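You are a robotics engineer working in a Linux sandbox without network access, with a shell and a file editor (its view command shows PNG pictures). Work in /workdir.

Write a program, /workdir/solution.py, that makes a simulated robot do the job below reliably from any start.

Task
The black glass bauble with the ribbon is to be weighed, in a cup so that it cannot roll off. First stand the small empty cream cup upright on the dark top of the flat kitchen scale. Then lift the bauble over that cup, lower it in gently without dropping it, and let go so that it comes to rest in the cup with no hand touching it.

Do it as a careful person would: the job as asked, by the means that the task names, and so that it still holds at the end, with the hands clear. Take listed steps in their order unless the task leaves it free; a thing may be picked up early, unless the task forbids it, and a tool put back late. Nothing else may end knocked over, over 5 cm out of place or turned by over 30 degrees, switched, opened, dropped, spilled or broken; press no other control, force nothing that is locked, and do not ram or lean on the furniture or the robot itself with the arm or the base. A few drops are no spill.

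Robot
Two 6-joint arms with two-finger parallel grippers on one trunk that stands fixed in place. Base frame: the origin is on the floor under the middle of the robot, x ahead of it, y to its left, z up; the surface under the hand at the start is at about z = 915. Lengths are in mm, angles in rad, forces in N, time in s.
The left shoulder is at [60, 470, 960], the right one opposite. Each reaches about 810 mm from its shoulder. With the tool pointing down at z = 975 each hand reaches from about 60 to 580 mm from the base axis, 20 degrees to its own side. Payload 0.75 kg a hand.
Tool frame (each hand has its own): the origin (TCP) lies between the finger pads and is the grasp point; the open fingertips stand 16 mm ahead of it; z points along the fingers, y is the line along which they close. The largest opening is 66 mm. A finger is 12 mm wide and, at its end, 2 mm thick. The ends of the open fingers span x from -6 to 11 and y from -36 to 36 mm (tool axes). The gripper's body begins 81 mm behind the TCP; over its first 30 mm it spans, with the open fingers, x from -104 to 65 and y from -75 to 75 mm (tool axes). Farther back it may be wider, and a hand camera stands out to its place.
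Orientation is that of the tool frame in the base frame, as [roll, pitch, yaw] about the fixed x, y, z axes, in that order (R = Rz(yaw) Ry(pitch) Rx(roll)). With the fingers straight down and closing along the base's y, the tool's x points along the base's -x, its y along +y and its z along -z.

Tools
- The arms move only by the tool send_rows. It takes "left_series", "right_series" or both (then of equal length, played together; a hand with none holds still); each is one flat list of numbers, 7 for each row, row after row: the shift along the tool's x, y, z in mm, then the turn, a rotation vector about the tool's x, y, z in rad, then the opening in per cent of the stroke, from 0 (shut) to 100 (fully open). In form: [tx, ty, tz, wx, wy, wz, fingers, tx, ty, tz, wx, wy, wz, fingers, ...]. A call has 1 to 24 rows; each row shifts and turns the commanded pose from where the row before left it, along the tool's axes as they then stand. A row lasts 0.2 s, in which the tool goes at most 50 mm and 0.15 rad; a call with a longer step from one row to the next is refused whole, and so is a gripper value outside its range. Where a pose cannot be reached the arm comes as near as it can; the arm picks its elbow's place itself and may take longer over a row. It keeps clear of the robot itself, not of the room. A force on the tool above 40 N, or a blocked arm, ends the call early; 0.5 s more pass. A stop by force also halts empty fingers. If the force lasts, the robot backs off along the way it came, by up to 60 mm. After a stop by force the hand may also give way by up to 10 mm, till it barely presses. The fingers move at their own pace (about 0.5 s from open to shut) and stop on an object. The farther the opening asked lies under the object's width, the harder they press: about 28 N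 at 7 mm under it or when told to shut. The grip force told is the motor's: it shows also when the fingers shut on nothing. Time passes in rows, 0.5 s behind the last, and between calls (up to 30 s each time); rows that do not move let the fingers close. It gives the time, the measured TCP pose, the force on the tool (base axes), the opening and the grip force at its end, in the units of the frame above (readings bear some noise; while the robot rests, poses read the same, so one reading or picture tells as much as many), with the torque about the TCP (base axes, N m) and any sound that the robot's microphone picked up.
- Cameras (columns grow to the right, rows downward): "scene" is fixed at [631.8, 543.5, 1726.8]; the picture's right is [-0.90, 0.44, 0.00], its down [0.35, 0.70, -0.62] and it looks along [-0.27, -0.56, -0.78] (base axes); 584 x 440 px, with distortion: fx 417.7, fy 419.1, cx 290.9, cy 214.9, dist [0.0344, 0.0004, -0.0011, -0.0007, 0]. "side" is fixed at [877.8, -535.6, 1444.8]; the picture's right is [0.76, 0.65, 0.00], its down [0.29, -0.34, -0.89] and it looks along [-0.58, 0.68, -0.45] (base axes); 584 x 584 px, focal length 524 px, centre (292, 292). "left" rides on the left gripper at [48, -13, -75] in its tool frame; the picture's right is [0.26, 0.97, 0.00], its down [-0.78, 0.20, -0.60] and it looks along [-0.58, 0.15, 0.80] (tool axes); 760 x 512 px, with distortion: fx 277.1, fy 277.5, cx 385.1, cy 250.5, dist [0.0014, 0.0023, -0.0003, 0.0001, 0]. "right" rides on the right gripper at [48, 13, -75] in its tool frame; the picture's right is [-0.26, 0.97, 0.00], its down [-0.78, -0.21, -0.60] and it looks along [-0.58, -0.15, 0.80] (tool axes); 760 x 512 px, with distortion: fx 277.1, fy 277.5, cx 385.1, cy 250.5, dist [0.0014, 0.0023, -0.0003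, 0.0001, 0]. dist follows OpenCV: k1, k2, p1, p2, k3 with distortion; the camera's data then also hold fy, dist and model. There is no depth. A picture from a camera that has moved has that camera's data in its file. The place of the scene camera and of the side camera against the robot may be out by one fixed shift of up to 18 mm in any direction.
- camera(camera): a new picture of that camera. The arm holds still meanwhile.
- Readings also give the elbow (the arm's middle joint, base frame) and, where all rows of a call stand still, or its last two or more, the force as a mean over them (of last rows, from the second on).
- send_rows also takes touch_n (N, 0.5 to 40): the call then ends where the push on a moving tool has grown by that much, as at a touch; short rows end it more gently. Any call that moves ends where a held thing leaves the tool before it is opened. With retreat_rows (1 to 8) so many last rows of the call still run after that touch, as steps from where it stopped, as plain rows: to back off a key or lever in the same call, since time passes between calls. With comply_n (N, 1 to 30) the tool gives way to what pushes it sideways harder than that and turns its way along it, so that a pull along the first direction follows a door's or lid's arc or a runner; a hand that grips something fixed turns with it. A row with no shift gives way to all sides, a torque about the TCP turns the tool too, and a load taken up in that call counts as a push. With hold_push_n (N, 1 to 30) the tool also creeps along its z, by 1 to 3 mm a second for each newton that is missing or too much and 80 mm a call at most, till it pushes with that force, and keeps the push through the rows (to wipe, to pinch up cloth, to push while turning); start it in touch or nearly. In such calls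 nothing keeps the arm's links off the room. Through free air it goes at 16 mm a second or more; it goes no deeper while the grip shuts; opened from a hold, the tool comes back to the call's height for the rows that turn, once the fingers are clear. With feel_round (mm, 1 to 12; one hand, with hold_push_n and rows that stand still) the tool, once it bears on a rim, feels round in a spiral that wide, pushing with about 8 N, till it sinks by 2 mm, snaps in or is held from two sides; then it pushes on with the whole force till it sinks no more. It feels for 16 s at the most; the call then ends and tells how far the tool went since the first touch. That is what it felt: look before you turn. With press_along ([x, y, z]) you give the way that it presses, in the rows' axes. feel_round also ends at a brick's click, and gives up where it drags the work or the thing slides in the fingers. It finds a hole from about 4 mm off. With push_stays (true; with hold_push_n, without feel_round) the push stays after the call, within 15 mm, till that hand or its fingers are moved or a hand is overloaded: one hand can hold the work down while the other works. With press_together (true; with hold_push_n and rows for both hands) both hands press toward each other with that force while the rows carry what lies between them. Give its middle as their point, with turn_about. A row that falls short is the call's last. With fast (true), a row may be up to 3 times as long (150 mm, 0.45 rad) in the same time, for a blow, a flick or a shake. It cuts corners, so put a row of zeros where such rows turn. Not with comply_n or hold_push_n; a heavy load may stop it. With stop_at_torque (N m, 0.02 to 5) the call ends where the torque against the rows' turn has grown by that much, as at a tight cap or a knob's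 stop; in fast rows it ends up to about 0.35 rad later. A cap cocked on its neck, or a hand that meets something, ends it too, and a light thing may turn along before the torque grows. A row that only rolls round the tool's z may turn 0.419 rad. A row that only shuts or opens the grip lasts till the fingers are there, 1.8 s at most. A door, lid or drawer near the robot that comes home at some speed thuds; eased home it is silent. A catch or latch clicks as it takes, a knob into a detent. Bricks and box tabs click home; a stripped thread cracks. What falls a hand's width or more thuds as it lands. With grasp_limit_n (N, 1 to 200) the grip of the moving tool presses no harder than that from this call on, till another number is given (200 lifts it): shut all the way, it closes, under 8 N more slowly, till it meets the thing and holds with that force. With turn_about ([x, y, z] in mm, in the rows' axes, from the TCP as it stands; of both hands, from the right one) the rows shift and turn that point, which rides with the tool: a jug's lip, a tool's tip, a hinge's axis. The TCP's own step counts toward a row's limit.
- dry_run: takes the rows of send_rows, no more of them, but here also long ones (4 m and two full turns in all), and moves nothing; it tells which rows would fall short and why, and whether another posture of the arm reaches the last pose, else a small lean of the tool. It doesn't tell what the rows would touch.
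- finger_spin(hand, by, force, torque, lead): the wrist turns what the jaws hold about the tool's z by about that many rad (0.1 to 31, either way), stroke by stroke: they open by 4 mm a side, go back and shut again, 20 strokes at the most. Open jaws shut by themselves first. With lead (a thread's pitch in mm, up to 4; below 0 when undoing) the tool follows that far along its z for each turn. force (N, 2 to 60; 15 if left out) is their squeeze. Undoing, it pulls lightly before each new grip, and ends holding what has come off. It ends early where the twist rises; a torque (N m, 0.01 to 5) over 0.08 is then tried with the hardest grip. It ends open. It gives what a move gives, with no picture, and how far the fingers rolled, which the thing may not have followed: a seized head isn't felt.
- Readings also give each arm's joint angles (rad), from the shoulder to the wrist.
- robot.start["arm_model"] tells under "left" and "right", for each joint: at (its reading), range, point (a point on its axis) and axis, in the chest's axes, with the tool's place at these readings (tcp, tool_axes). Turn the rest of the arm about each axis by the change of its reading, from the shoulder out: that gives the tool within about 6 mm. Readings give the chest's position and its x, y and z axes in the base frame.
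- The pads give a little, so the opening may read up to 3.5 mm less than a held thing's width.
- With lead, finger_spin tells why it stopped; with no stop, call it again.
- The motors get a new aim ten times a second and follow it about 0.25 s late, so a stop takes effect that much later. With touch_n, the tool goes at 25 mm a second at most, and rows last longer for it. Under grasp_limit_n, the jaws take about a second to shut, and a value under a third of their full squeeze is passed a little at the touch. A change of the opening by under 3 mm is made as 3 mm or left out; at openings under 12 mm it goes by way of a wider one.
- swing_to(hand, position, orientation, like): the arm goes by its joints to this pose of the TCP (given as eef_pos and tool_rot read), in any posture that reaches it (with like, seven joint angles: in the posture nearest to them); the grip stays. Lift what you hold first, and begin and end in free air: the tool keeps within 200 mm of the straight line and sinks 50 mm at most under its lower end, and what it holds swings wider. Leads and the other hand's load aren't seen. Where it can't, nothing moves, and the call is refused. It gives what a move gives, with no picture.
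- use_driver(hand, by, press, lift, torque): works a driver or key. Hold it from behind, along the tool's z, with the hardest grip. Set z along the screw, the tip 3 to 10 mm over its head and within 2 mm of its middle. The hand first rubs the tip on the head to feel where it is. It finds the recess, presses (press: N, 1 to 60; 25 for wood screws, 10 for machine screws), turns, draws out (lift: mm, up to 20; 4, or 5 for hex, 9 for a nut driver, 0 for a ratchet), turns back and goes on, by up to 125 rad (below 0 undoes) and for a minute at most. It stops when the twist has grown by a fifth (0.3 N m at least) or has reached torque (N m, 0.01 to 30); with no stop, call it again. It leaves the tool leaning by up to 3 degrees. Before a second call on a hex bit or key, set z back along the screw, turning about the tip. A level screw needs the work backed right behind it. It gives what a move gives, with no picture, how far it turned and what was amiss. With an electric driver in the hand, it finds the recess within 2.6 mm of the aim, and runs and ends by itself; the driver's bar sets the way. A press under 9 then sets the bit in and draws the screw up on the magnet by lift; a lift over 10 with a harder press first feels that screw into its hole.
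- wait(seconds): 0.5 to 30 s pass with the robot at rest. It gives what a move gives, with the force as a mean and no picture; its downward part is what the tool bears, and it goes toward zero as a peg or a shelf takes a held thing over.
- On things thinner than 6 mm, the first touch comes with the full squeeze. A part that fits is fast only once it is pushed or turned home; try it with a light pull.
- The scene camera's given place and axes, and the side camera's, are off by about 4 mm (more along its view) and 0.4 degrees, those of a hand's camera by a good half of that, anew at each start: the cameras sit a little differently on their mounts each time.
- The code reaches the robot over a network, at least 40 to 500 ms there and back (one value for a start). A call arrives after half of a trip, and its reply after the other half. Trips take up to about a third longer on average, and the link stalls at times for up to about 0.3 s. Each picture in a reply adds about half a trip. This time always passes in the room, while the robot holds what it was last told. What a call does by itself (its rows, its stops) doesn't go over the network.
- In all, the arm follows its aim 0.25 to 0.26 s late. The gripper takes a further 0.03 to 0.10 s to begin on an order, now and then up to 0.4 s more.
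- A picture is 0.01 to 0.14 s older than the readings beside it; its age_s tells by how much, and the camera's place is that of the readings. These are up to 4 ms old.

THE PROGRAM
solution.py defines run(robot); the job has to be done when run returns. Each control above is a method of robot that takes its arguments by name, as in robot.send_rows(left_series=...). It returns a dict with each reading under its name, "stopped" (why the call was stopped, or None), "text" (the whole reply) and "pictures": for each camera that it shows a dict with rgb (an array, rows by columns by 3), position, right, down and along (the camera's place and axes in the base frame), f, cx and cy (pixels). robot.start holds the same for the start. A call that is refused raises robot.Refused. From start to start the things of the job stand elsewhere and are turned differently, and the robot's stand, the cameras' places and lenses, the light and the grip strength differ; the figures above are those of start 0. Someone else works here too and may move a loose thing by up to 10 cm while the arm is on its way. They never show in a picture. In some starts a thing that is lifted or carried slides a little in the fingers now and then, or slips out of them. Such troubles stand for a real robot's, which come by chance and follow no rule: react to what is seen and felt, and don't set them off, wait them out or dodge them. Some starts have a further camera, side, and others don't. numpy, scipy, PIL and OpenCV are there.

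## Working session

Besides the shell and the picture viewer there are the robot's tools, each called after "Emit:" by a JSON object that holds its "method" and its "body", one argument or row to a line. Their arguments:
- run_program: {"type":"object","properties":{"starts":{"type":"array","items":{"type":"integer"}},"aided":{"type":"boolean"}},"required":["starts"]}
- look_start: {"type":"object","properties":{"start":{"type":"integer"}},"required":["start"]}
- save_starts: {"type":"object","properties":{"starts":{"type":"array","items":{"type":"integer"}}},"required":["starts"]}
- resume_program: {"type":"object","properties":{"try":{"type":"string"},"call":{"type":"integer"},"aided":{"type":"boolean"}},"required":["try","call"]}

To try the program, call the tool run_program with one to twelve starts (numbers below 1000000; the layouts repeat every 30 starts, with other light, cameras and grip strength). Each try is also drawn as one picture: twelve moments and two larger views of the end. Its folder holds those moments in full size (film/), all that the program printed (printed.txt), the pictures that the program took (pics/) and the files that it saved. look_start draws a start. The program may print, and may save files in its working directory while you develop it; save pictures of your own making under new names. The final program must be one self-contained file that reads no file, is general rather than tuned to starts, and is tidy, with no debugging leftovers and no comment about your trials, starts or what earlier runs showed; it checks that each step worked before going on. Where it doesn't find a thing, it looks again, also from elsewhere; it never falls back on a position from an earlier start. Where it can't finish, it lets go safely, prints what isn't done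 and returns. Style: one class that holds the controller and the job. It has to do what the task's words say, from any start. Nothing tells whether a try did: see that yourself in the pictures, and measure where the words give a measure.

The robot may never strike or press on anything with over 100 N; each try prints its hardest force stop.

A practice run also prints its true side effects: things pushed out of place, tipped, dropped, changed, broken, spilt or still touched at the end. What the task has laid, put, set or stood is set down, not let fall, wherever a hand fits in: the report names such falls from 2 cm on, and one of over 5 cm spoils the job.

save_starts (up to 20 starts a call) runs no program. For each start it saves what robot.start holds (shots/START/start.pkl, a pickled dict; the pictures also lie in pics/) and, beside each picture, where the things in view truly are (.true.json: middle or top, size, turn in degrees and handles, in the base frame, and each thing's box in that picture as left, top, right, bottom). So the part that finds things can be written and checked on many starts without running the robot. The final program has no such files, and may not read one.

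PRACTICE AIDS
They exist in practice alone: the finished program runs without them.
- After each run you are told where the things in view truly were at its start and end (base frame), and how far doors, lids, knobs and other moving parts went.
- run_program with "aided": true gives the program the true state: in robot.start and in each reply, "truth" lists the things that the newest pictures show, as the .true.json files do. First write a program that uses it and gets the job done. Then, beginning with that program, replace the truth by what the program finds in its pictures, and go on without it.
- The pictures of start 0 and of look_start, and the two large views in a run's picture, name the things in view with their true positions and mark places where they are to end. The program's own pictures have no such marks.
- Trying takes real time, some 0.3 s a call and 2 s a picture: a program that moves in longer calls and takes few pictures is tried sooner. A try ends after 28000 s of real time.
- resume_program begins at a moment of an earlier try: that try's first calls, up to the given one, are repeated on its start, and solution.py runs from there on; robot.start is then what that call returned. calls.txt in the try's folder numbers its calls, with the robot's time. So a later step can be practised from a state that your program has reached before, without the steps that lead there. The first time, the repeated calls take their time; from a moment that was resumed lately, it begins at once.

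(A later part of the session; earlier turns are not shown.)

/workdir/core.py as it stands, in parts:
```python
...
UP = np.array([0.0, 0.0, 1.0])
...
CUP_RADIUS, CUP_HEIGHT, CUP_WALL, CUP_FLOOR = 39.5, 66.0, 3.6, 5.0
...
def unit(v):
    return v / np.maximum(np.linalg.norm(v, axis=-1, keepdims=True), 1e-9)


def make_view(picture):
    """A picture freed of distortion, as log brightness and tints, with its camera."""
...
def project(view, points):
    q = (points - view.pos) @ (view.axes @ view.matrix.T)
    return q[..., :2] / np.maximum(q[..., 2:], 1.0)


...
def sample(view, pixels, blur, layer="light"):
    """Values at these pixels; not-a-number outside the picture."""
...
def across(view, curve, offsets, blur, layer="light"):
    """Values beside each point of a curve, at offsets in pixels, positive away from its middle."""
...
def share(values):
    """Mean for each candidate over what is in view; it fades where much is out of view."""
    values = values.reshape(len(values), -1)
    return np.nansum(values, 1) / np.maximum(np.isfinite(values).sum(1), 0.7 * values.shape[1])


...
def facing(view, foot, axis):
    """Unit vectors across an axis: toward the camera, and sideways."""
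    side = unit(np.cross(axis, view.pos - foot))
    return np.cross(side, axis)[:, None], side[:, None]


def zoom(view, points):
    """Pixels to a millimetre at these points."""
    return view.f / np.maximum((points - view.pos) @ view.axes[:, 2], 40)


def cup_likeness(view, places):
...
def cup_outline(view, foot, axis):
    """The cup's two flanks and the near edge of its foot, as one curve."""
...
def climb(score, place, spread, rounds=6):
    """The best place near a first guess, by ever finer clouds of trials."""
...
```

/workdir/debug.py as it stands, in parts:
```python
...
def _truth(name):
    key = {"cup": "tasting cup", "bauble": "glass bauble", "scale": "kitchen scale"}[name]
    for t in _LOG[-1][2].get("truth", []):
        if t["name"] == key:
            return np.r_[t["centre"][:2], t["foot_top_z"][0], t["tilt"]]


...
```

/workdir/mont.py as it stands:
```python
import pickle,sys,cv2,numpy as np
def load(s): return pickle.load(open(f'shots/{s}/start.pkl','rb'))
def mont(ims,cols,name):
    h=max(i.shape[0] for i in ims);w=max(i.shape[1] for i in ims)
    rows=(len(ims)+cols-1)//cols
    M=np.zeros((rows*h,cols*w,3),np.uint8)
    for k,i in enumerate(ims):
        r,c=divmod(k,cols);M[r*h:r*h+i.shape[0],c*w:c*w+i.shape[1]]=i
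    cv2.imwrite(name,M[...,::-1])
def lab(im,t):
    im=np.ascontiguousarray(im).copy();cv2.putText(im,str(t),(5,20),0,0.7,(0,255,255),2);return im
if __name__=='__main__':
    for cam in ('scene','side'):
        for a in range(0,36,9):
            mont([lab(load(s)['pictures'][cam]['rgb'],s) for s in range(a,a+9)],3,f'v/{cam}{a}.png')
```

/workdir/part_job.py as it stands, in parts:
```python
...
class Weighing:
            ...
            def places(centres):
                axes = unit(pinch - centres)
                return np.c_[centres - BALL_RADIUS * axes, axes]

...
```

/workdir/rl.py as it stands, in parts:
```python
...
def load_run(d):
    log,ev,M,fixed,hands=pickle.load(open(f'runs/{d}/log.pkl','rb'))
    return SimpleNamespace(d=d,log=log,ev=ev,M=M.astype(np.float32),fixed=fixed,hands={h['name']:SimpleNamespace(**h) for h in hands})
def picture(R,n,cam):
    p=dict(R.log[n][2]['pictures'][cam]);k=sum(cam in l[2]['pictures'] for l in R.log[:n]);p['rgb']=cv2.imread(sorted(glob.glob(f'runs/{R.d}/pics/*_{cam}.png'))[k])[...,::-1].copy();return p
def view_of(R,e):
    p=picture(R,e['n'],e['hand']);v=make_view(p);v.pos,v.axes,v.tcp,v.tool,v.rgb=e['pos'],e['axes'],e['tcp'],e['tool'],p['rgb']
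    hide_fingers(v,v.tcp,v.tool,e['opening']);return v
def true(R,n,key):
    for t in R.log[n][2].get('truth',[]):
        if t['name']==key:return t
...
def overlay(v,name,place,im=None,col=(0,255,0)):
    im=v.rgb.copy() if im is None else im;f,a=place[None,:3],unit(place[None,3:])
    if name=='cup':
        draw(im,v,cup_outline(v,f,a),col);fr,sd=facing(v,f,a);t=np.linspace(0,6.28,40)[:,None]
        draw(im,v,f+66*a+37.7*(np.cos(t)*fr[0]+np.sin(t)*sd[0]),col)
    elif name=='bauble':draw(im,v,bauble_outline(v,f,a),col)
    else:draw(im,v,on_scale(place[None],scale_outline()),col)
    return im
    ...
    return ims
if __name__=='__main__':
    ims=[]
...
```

View /workdir/v/a.png

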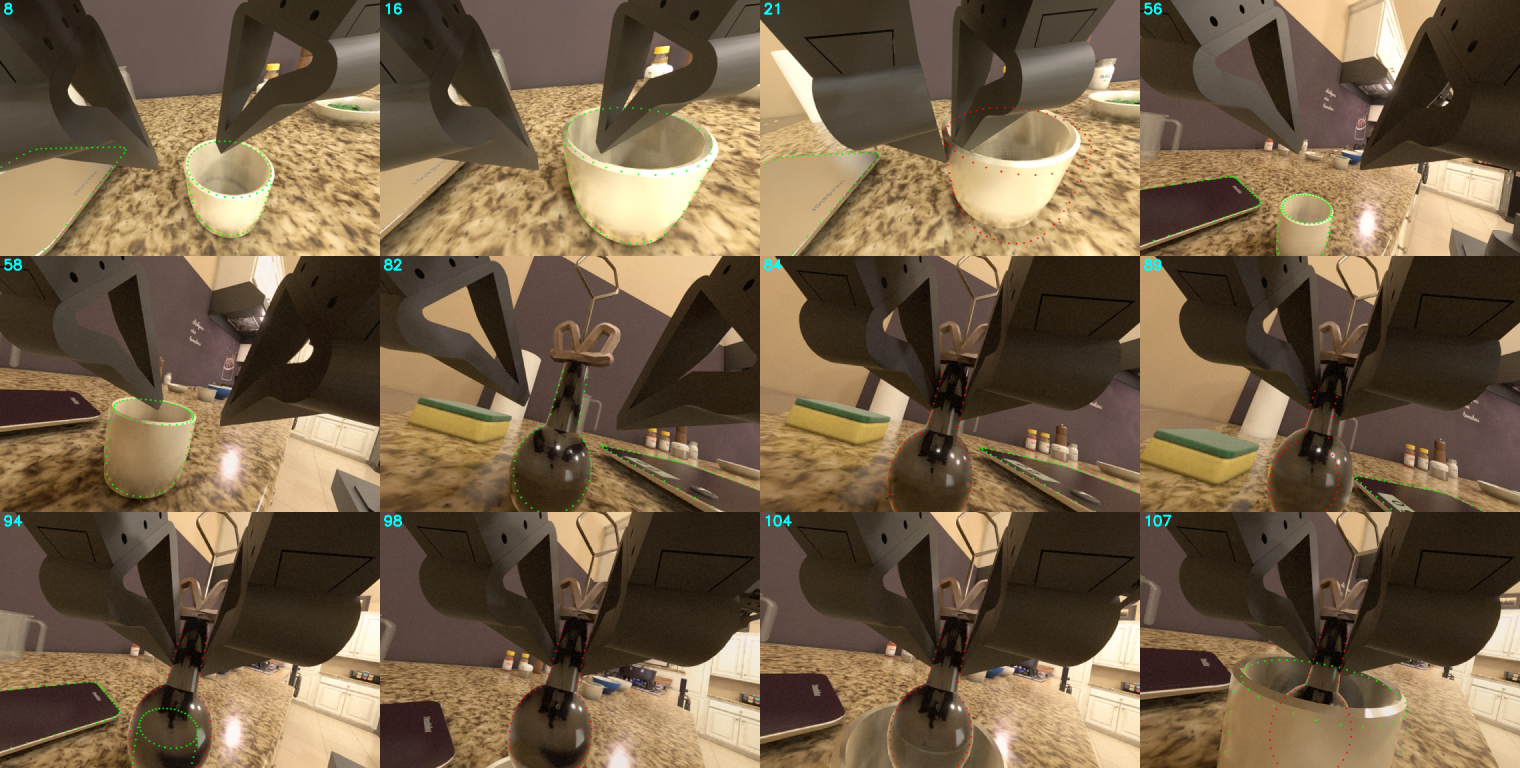

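```bash
cd /workdir && cat > t20.py <<'E'
from rl import *
def cup_edges(view, places, width):
    foot, axis = places[:, :3], unit(places[:, 3:])
    k = width * zoom(view, foot + 45 * axis)
    blur = 0.4 * np.median(k)
    front, side = facing(view, foot, axis)
    angles = np.linspace(-3.08, 3.08, 32)[:, None]
    radius = CUP_RADIUS - 0.8 - (CUP_WALL - 1.6) * (np.cos(angles) > 0)
    rim = (foot + (CUP_HEIGHT - 0.5) * axis)[:, None] + radius * (np.cos(angles) * front + np.sin(angles) * side)
    deep, within, beyond = across(view, cup_outline(view, foot, axis), [-3 * k, -k, k], blur)
    inner, outer = across(view, rim, [-k, k], blur)
    flank = np.tanh(np.abs(within - beyond) / 0.25) - np.tanh(np.abs(deep - within) / 0.25)
    return 0.7 * share(flank) + 0.3 * share(np.tanh(np.abs(inner - outer) / 0.25))
def refine(edges,v,place,pull=60):
    start=place
    for width,spread in((4,5),(2,2.5),(1,1.2)):
        place,score=climb(lambda P:edges(v,P,width)-np.linalg.norm((P-start)[:,:3]*[1,1,2],axis=1)**2/pull**2,place,[spread,spread,spread/2,0,0,0],5)
    return place,edges(v,place[None],1)[0]
if __name__=='__main__':
  rnd=np.random.default_rng(1);ims=[]
  for d in sys.argv[2:]:
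    R=load_run(d);name=sys.argv[1];key={'cup':'tasting cup','bauble':'glass bauble'}[name]
    for e in R.ev:
        t=true(R,e['n'],key);p=e['places'][name]
        held=None if e['hold'] is None else 'cup' if abs(e['hold'][1])>20 else 'bauble'
        if t is None or held==name or t['tilt']>5:continue
        T=np.r_[t['centre'][:2],t['foot_top_z'][0]]
        if np.linalg.norm(e['tcp']-T-60*UP)>100:continue
        v=view_of(R,e);edges=cup_edges if name=='cup' else bauble_edges
        out=[refine(edges,v,p+np.r_[rnd.normal(0,5,2),rnd.normal(0,2),0,0,0]) for _ in range(4)]
        P=np.array([o[0][:3] for o in out]);neg=[refine(edges,v,p+np.r_[40*np.cos(a),40*np.sin(a),0,0,0,0])[1] for a in(0,1.6,3.1,4.7)]
        print(d,e['n'],'est',p[:3]-T,'fit',np.median(P,0)-T,'spread',np.ptp(P,axis=0),'q',np.array([o[1] for o in out]),'neg',np.array(neg),'H' if held else '')
        ims.append(lab(cv2.resize(overlay(v,name,out[0][0],col=(255,0,0))[::-1,::-1],None,fx=.4,fy=.4,interpolation=cv2.INTER_AREA),f"{d[9:]}:{e['n']}"))
  mont(ims[:42],6,'v/a.png')
E
OMP_NUM_THREADS=1 python t20.py cup 008_start10 008_start22 008_start3 008_start26
```

```text
008_start10 8 est [10.04  8.17  0.  ] fit [6.58 9.81 5.68] spread [0.11 0.04 0.3 ] q [0.65 0.66 0.66 0.66] neg [0.23 0.21 0.22 0.2 ] 
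008_start10 16 est [10.04  8.17  0.  ] fit [8.97 9.46 2.75] spread [0.09 0.04 0.21] q [0.6 0.6 0.6 0.6] neg [0.21 0.2  0.18 0.15] 
008_start10 41 est [3. 6. 0.] fit [6.51 8.85 0.87] spread [24.87 13.03  6.33] q [0.26 0.55 0.48 0.55] neg [0.25 0.15 0.23 0.13] 
008_start10 58 est [9.55 8.75 0.  ] fit [ 7.63 10.38  0.62] spread [0.03 0.01 0.07] q [0.62 0.62 0.62 0.62] neg [0.19 0.25 0.21 0.2 ] 
008_start10 59 est [9.55 8.75 0.  ] fit [ 6.16 12.94  2.92] spread [1.58 1.14 2.34] q [0.72 0.72 0.62 0.62] neg [0.17 0.23 0.18 0.19] 
008_start10 98 est [ 5.77 11.95  0.  ] fit [11.26 10.03  0.26] spread [5.02 7.26 2.05] q [0.08 0.08 0.08 0.07] neg [0.15 0.   0.   0.09] H
008_start10 104 est [ 5.77 11.95  0.  ] fit [ 9.78  7.42 -0.48] spread [7.93 6.14 3.94] q [0.21 0.24 0.23 0.24] neg [0.26 0.14 0.1  0.21] H
008_start10 107 est [ 5.77 11.95  0.  ] fit [10.62 12.67  2.92] spread [3.29 1.27 3.84] q [0.29 0.29 0.29 0.26] neg [0.22 0.07 0.08 0.2 ] H
008_start10 113 est [ 5.77 11.95  0.  ] fit [ 7.32 13.01 -0.34] spread [15.57  4.52  5.92] q [0.21 0.25 0.22 0.22] neg [0.23 0.08 0.05 0.12] H
008_start10 115 est [ 5.77 11.95  0.  ] fit [17.73  8.9   2.26] spread [7.2  1.96 1.64] q [0.23 0.21 0.2  0.22] neg [0.23 0.07 0.06 0.19] 
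008_start22 7 est [-2.57  0.89  0.  ] fit [-4.15  1.6   1.97] spread [2.57 0.27 4.98] q [0.57 0.65 0.65 0.65] neg [0.22 0.2  0.24 0.17] 
008_start22 9 est [-2.57  0.89  0.  ] fit [-0.89  1.98 -2.4 ] spread [0.07 0.04 0.11] q [0.55 0.55 0.55 0.55] neg [0.16 0.18 0.23 0.14] 
008_start22 14 est [-2.57  0.89  0.  ] fit [-1.96  2.27 -0.02] spread [0.08 0.01 0.15] q [0.56 0.56 0.56 0.56] neg [0.12 0.17 0.23 0.14] 
008_start22 37 est [ 0.04 -2.43  0.  ] fit [-5.41  1.36  1.27] spread [0.03 0.02 0.07] q [0.71 0.71 0.72 0.72] neg [0.22 0.09 0.18 0.11] 
008_start22 119 est [-4.39 -0.29  0.  ] fit [-7.56 -0.24  0.03] spread [6.1  3.41 4.25] q [0.23 0.21 0.2  0.21] neg [0.25 0.19 0.11 0.18] H
008_start22 122 est [-4.39 -0.29  0.  ] fit [ 1.47 -0.03 -1.46] spread [16.58  7.57  7.83] q [0.24 0.25 0.21 0.2 ] neg [0.22 0.19 0.07 0.17] H
008_start22 125 est [-4.39 -0.29  0.  ] fit [-0.18 -7.35  1.15] spread [15.98 18.3   4.13] q [0.17 0.17 0.21 0.23] neg [0.29 0.2  0.11 0.22] H
008_start22 128 est [-4.39 -0.29  0.  ] fit [-4.42  0.27  2.04] spread [0.07 0.02 0.05] q [0.45 0.45 0.45 0.45] neg [0.31 0.24 0.15 0.27] H
008_start22 136 est [-4.39 -0.29  0.  ] fit [-4.16  0.63  0.86] spread [0.06 0.02 0.05] q [0.38 0.38 0.38 0.38] neg [0.3  0.15 0.18 0.11] H
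008_start22 138 est [-3.39  0.71  0.  ] fit [-3.56  1.45  0.88] spread [0.1  0.02 0.14] q [0.35 0.35 0.35 0.35] neg [0.28 0.17 0.16 0.17] 
008_start3 6 est [ 0.77 -4.12  0.  ] fit [-0.34 -1.45  2.82] spread [0.02 0.03 0.05] q [0.69 0.69 0.69 0.69] neg [0.13 0.19 0.18 0.2 ] 
008_start3 8 est [ 0.77 -4.12  0.  ] fit [ 1.69 -2.51 -1.72] spread [0.03 0.01 0.05] q [0.53 0.53 0.53 0.53] neg [0.12 0.08 0.18 0.24] 
008_start3 40 est [-1.11  0.69  1.  ] fit [-0.75 -3.09  2.33] spread [0.07 0.05 0.11] q [0.55 0.55 0.55 0.55] neg [0.22 0.06 0.11 0.15] 
008_start3 80 est [-0.81 -3.83  0.  ] fit [ 3.    0.5  -0.89] spread [5.1  7.2  2.08] q [0.08 0.09 0.09 0.08] neg [0.15 0.08 0.   0.08] H
008_start3 84 est [-0.81 -3.83  0.  ] fit [ 2.84 -0.56 -0.39] spread [6.42 1.76 2.78] q [0.22 0.23 0.21 0.23] neg [0.29 0.18 0.1  0.23] H
008_start3 87 est [-0.81 -3.83  0.  ] fit [-0.78 -0.44  1.97] spread [0.05 0.01 0.03] q [0.38 0.38 0.38 0.38] neg [0.3  0.17 0.12 0.22] H
008_start3 95 est [-0.81 -3.83  0.  ] fit [ 0.13 -0.9   0.23] spread [0.16 0.22 6.53] q [0.31 0.32 0.31 0.28] neg [0.29 0.08 0.1  0.11] H
008_start3 97 est [-0.81 -3.83  0.  ] fit [-0.13 -0.81  1.54] spread [0.22 0.09 0.13] q [0.31 0.3  0.29 0.31] neg [0.2  0.13 0.11 0.18] 
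008_start26 6 est [-0.1   5.62  0.  ] fit [-0.49  5.66  1.81] spread [0.33 0.18 0.74] q [0.58 0.58 0.58 0.58] neg [0.26 0.17 0.15 0.25] 
008_start26 10 est [-0.1   5.62  0.  ] fit [-1.48  5.9   2.42] spread [0.31 0.44 2.97] q [0.48 0.48 0.48 0.46] neg [0.19 0.48 0.11 0.2 ] 
008_start26 43 est [-5.16  4.28  0.  ] fit [-2.29  6.99  2.14] spread [0.08 0.09 0.38] q [0.62 0.62 0.62 0.62] neg [0.18 0.17 0.06 0.15] 
008_start26 94 est [-1.42  6.8   0.  ] fit [0.7  9.76 1.95] spread [9.2  6.57 6.33] q [0.06 0.09 0.07 0.1 ] neg [0.15 0.07 0.   0.12] H
008_start26 100 est [-1.42  6.8   0.  ] fit [ 3.71  6.65 -2.  ] spread [1.72 0.07 0.95] q [0.24 0.25 0.25 0.25] neg [0.29 0.19 0.12 0.18] H
008_start26 103 est [-1.42  6.8   0.  ] fit [-1.15  7.22  1.61] spread [0.03 0.07 0.03] q [0.41 0.41 0.41 0.41] neg [0.34 0.23 0.14 0.28] H
008_start26 104 est [-1.42  6.8   0.  ] fit [-1.45  6.47  1.43] spread [4.14 0.04 2.87] q [0.37 0.42 0.42 0.42] neg [0.33 0.24 0.13 0.25] H
008_start26 106 est [-1.42  6.8   0.  ] fit [-1.63  6.52  1.79] spread [0.07 0.04 0.12] q [0.42 0.42 0.42 0.42] neg [0.34 0.22 0.13 0.3 ] 
```

View /workdir/v/a.png

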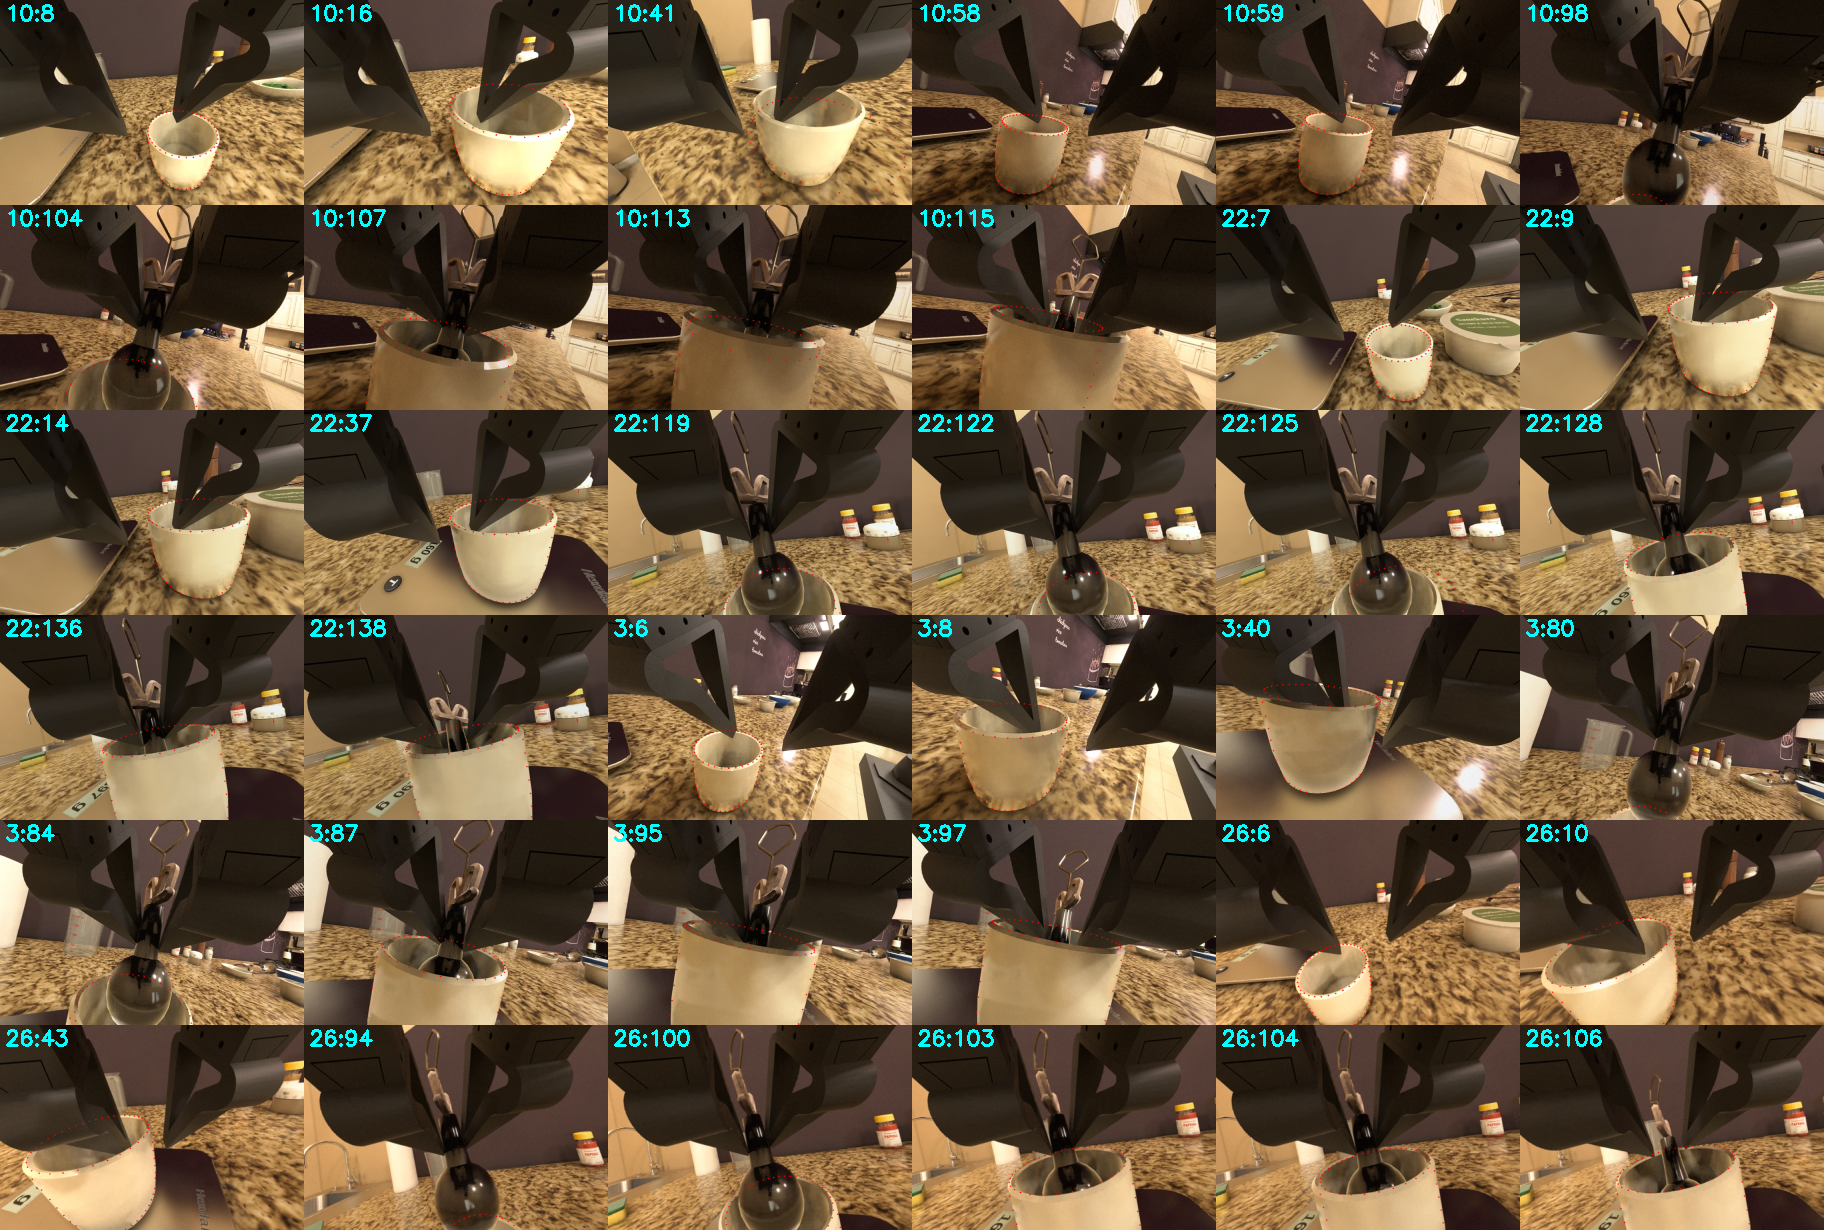

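```bash
cd /workdir && sed -i 's/>100:continue/>(100 if name=="cup" else 170):continue/' t20.py && OMP_NUM_THREADS=1 python t20.py bauble 008_start10 008_start22 008_start3 008_start26
```

```text
008_start10 69 est [20.87  8.22  0.  ] fit [19.24 10.36 -2.75] spread [0.98 0.43 0.39] q [0.78 0.78 0.78 0.78] neg [0.31 0.33 0.4  0.31] 
008_start10 71 est [15.19 10.99  0.  ] fit [15.09 12.54 -1.07] spread [1.51 0.32 0.98] q [0.77 0.77 0.77 0.77] neg [0.38 0.35 0.42 0.34] 
008_start10 77 est [17.21 10.51  0.  ] fit [15.56 12.09 -0.75] spread [0.75 0.28 0.16] q [0.79 0.79 0.79 0.79] neg [0.65 0.39 0.43 0.23] 
008_start10 80 est [14.1  10.99  0.  ] fit [16.16 11.53 -2.19] spread [0.26 0.09 0.15] q [0.75 0.75 0.75 0.75] neg [0.67 0.43 0.62 0.26] 
008_start10 82 est [14.88 12.53  1.64] fit [14.6  12.56  1.62] spread [1.94 1.55 1.18] q [0.79 0.78 0.79 0.79] neg [0.46 0.78 0.38 0.26] 
008_start22 49 est [-12.87   5.26   0.  ] fit [-5.71  0.88 -3.89] spread [2.29 1.27 1.52] q [0.61 0.58 0.61 0.58] neg [0.22 0.48 0.42 0.32] 
008_start22 52 est [-11.58   4.72   0.  ] fit [-6.33  2.9  -2.85] spread [8.38 7.06 4.12] q [0.49 0.55 0.49 0.55] neg [0.65 0.39 0.39 0.28] 
008_start22 56 est [ 1.51 -3.28 -1.58] fit [ 1.44 -3.35 -1.43] spread [0.07 0.06 0.02] q [0.76 0.76 0.76 0.76] neg [0.45 0.74 0.39 0.17] 
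008_start22 59 est [ 2.55 -1.8  -2.86] fit [ 2.05 -2.3  -3.25] spread [0.02 0.06 0.06] q [0.76 0.75 0.75 0.76] neg [0.52 0.75 0.43 0.28] 
008_start22 61 est [ 2.05 -1.62 -2.39] fit [ 2.14 -1.58 -2.2 ] spread [0.06 0.04 0.06] q [0.77 0.77 0.77 0.77] neg [0.46 0.77 0.78 0.23] 
008_start22 84 est [ 7. -3.  0.] fit [ 3.46 -2.63 -1.98] spread [1.79 0.72 1.09] q [0.63 0.63 0.63 0.63] neg [0.67 0.24 0.31 0.22] 
008_start22 91 est [ 7. -3.  0.] fit [ 3.03 -6.17 -3.32] spread [0.84 0.71 0.41] q [0.84 0.84 0.84 0.84] neg [0.72 0.22 0.48 0.19] 
008_start22 95 est [-1.02  5.93  0.  ] fit [ 1.08  7.43 -3.61] spread [2.35 3.28 2.25] q [0.92 0.93 0.92 0.91] neg [0.19 0.23 0.25 0.3 ] 
008_start22 97 est [-1.44  2.63  0.  ] fit [-0.49  4.54 -1.91] spread [0.49 0.71 0.44] q [0.92 0.92 0.91 0.92] neg [0.9  0.9  0.31 0.26] 
008_start22 103 est [-2.08  2.86 -0.81] fit [-1.86  3.2  -0.98] spread [0.29 0.44 0.45] q [0.94 0.94 0.94 0.94] neg [0.45 0.27 0.29 0.37] 
008_start3 50 est [ 3.47 -0.85  0.  ] fit [10.12 -2.55 -2.9 ] spread [2.72 0.36 1.34] q [0.82 0.82 0.81 0.81] neg [0.77 0.24 0.55 0.25] 
008_start3 52 est [ 2.46 -2.59  0.  ] fit [ 5.82 -2.91 -0.85] spread [5.87 1.37 2.1 ] q [0.72 0.71 0.7  0.72] neg [0.68 0.36 0.56 0.24] 
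008_start3 54 est [ 4.41 -1.08  0.  ] fit [ 4.6  -2.14 -0.88] spread [5.08 0.62 0.62] q [0.77 0.73 0.77 0.77] neg [0.7  0.35 0.48 0.28] 
008_start3 57 est [ 0.7  -1.02  0.29] fit [ 1.51 -1.09 -0.11] spread [0.05 0.01 0.02] q [0.9 0.9 0.9 0.9] neg [0.5  0.9  0.47 0.9 ] 
008_start3 65 est [ 1.21 -1.12  0.19] fit [ 1.24 -0.93 -0.03] spread [0.19 0.04 0.07] q [0.86 0.86 0.86 0.86] neg [0.51 0.86 0.47 0.85] 
008_start26 56 est [ 2.85 10.42  0.  ] fit [ 2.78 10.61 -3.73] spread [4.44 6.73 1.12] q [0.71 0.71 0.71 0.71] neg [0.13 0.73 0.19 0.22] 
008_start26 58 est [4.01 7.78 0.  ] fit [ 0.4   6.34 -3.59] spread [1.56 2.05 1.21] q [0.66 0.66 0.67 0.67] neg [0.26 0.81 0.29 0.3 ] 
008_start26 62 est [4.48 8.65 0.  ] fit [ 0.53  6.89 -4.33] spread [0.79 1.22 0.43] q [0.68 0.68 0.68 0.68] neg [0.78 0.77 0.66 0.27] 
008_start26 64 est [3.82 9.01 0.  ] fit [ 3.44 10.29 -2.42] spread [0.16 0.21 0.15] q [0.83 0.83 0.83 0.83] neg [0.83 0.77 0.82 0.29] 
008_start26 66 est [ 1.27  7.96 -0.58] fit [ 1.53  8.13 -0.91] spread [0.37 0.41 0.28] q [0.92 0.92 0.92 0.92] neg [0.91 0.25 0.48 0.42] 
008_start26 71 est [ 2.27  7.61 -0.74] fit [ 1.98  7.03 -0.9 ] spread [0.33 0.38 0.44] q [0.85 0.85 0.85 0.85] neg [0.82 0.22 0.27 0.52] 
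008_start26 79 est [ 1.11  7.93 -0.95] fit [ 1.09  7.92 -1.15] spread [0.33 0.67 0.08] q [0.93 0.93 0.93 0.93] neg [0.92 0.28 0.92 0.45] 
008_start26 82 est [ 0.42  6.9  -0.62] fit [ 0.57  7.04 -0.5 ] spread [0.35 0.37 0.24] q [0.88 0.88 0.88 0.88] neg [0.87 0.19 0.29 0.45] 
```

View /workdir/v/a.png

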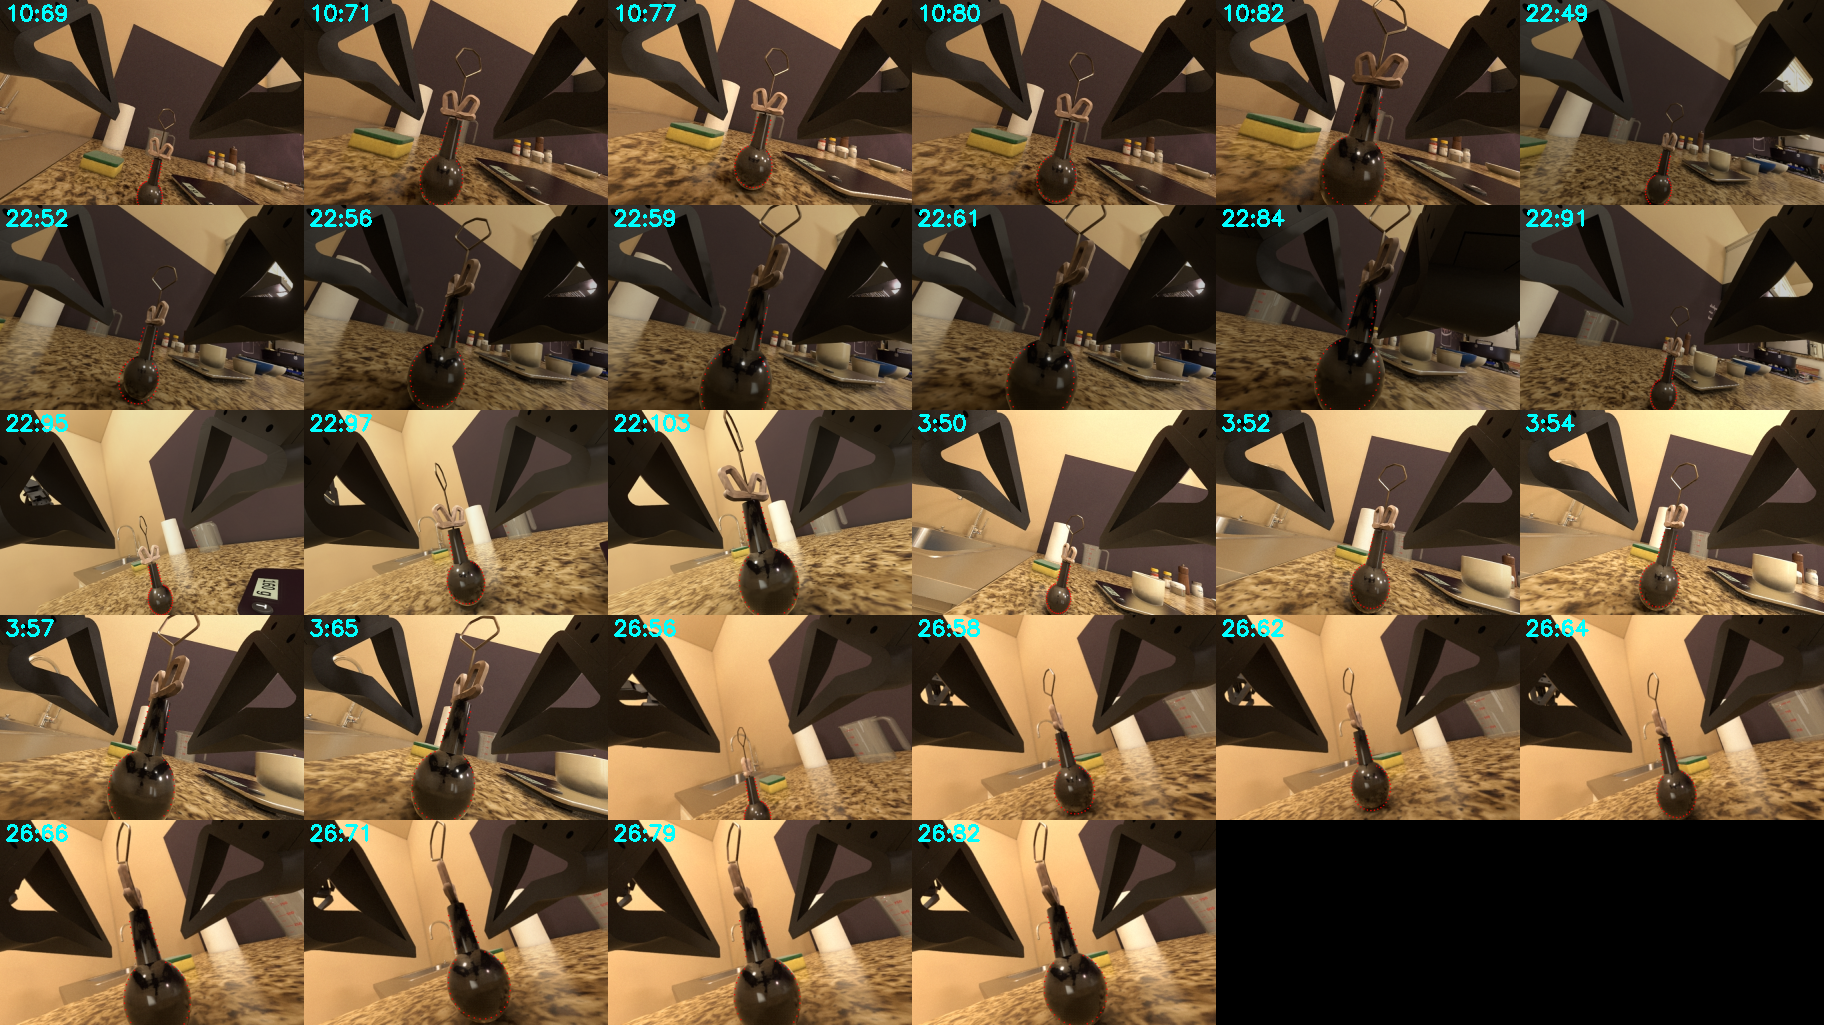

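```bash
cd /workdir && cat > t21.py <<'E'
from rl import *
ims=[]
for d in sys.argv[1:]:
    R=load_run(d);e=R.ev[-1];cup=e['places']['cup']
    for cam in('scene','side',e['hand']):
        n=max(i for i,l in enumerate(R.log) if cam in l[2]['pictures'] and i<=e['n']);p=picture(R,n,cam);v=make_view(p)
        v.pos,v.axes=R.fixed[cam] if cam in R.fixed else (e['pos'],e['axes'])
        u=project(v,cup[:3]+75*UP);k=zoom(v,cup[:3]+75*UP);s=int(220*k)
        im=cv2.resize(cv2.getRectSubPix(p['rgb'],(s,s),tuple(map(float,u))),(400,400),interpolation=cv2.INTER_CUBIC)
        ims.append(lab(im if cam in R.fixed else im[::-1,::-1],d[9:]+cam))
mont([ims[i] for j in range(3) for i in range(j,len(ims),3)],len(ims)//3,'v/a.png')
E
OMP_NUM_THREADS=1 python t21.py 008_start10 008_start22 008_start3 008_start26
```

```text
(no output)
```

View /workdir/v/a.png

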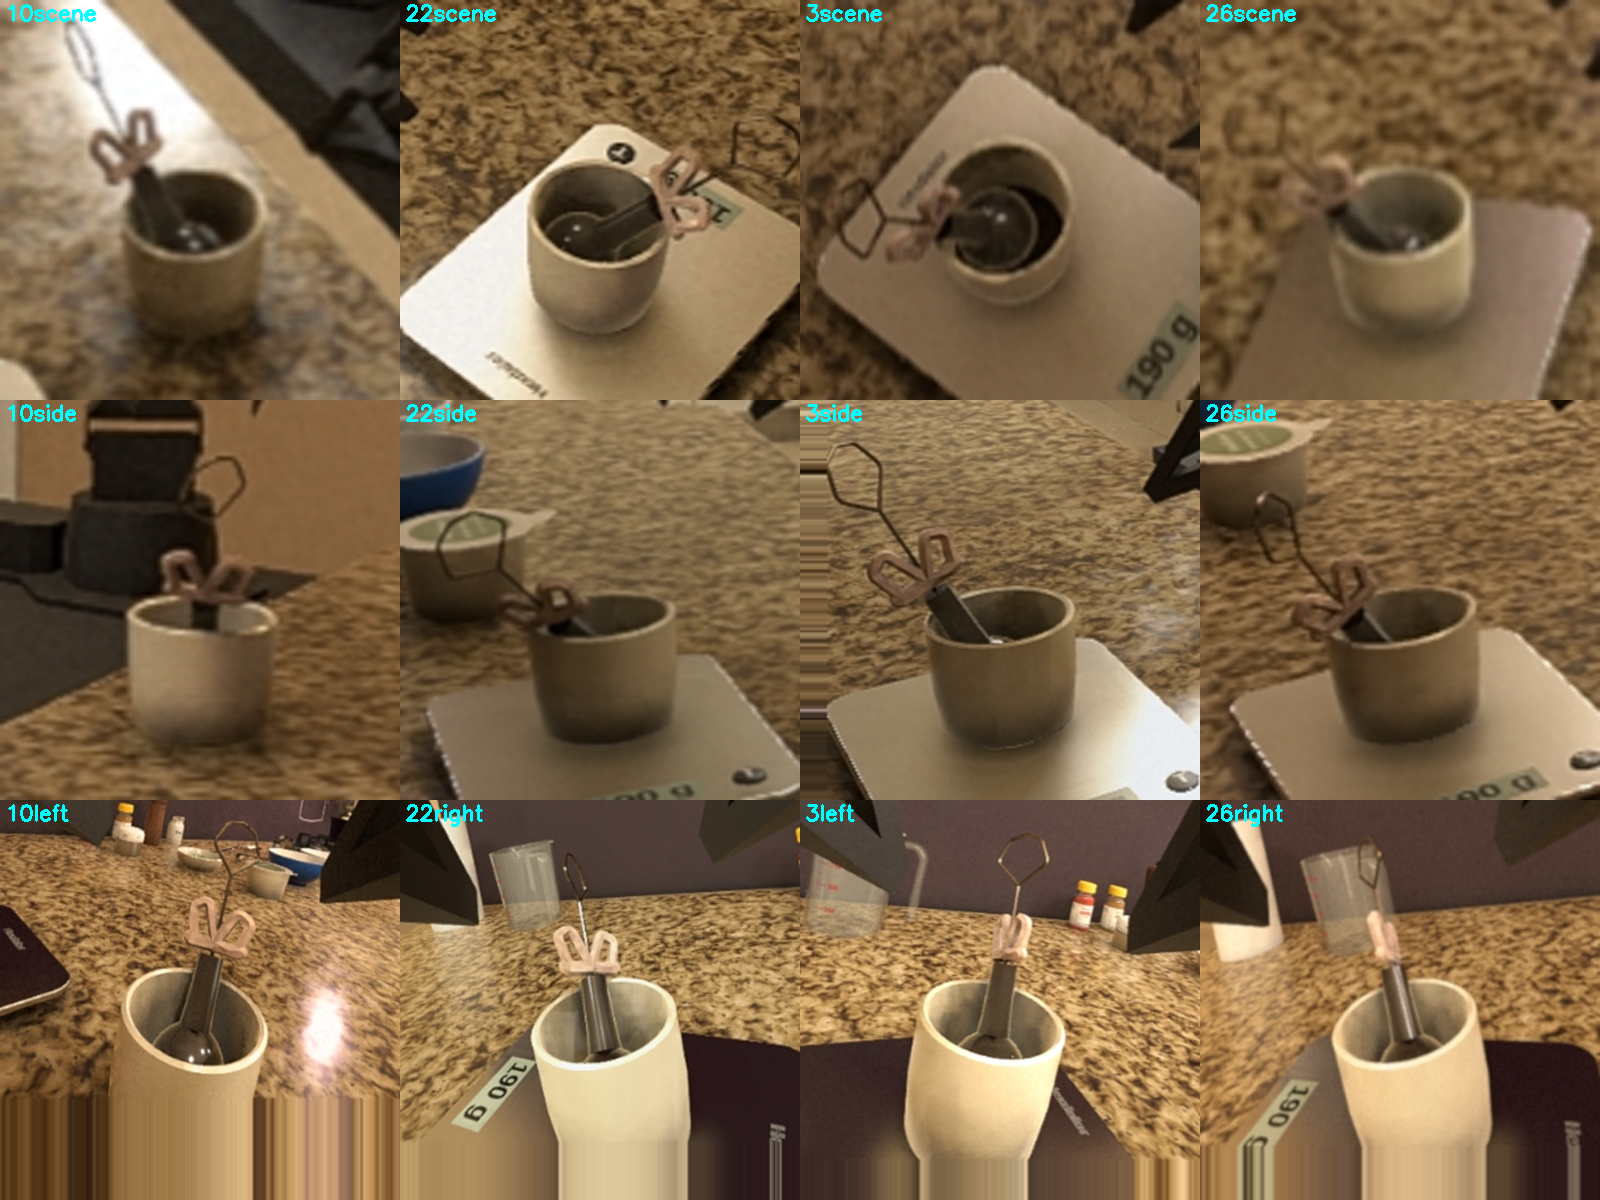

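```bash
cd /workdir && cat > t22.py <<'E'
from rl import *
def mouth_contrast(view, place):
    front, side = (v[0, 0] for v in facing(view, place[None, :3], UP))
    ahead, aside = np.mgrid[-12:13:4, -24:25:2][..., None]
    points = place[:3] + CUP_HEIGHT * UP + ahead * front + aside * side
    light = sample(view, project(view, points), zoom(view, place[:3] + CUP_HEIGHT * UP))
    return np.median(np.nan_to_num(np.abs(light[:, 3:] - light[:, :-3])).max(1))
for d in sys.argv[1:]:
    R=load_run(d);o=d
    for e in R.ev:
        p=e['places']['cup']
        if e['hold'] is None and 130<np.linalg.norm(e['tcp']-p[:3]-60*UP)<200:
            o+=f" | {e['n']} {mouth_contrast(view_of(R,e),p):.2f}"
    for cam in R.fixed:
        o+='\n    '+cam
        for n,l in enumerate(R.log):
            if cam in l[2]['pictures'] and n>0:
                v=make_view(picture(R,n,cam));v.pos,v.axes=R.fixed[cam];e=next((e for e in R.ev if e['n']>=n),R.ev[-1])
                if e['hold'] is None:o+=f" | {n} {mouth_contrast(v,e['places']['cup']):.2f} q{(climb(lambda P:cup_likeness(v,P),e['places']['cup'],[3,3,0,0,0,0])[1]-3.5)/2:.2f}"
    print(o)
E
OMP_NUM_THREADS=1 python t22.py 008_start10 008_start22 008_start3 008_start26
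```

```text
008_start10 | 6 0.14 | 51 0.09 | 56 0.12 | 122 0.54
    scene | 49 0.13 q0.75 | 65 0.11 q0.75 | 120 0.42 q0.49 | 124 0.41 q0.40
    side | 50 0.10 q0.98 | 66 0.13 q0.98 | 121 1.07 q0.48 | 125 1.13 q0.50
008_start22 | 3 0.07 | 46 0.09 | 146 0.58
    scene | 44 0.24 q0.65 | 89 0.19 q0.72 | 144 0.47 q0.51 | 148 0.44 q0.60
    side | 45 0.12 q1.15 | 90 0.13 q1.18 | 145 0.58 q0.73 | 149 0.57 q0.74
008_start3 | 3 0.14 | 48 0.14 | 108 0.35
    scene | 46 0.32 q0.65 | 106 1.10 q0.29 | 110 1.16 q0.26
    side | 47 0.08 q1.25 | 107 0.54 q0.68 | 111 0.58 q0.78
008_start26 | 3 0.11 | 53 0.11 | 118 0.73
    scene | 51 0.08 q0.78 | 116 0.17 q0.64 | 120 0.20 q0.68
    side | 52 0.07 q1.28 | 117 1.03 q0.36 | 121 1.06 q0.40
```

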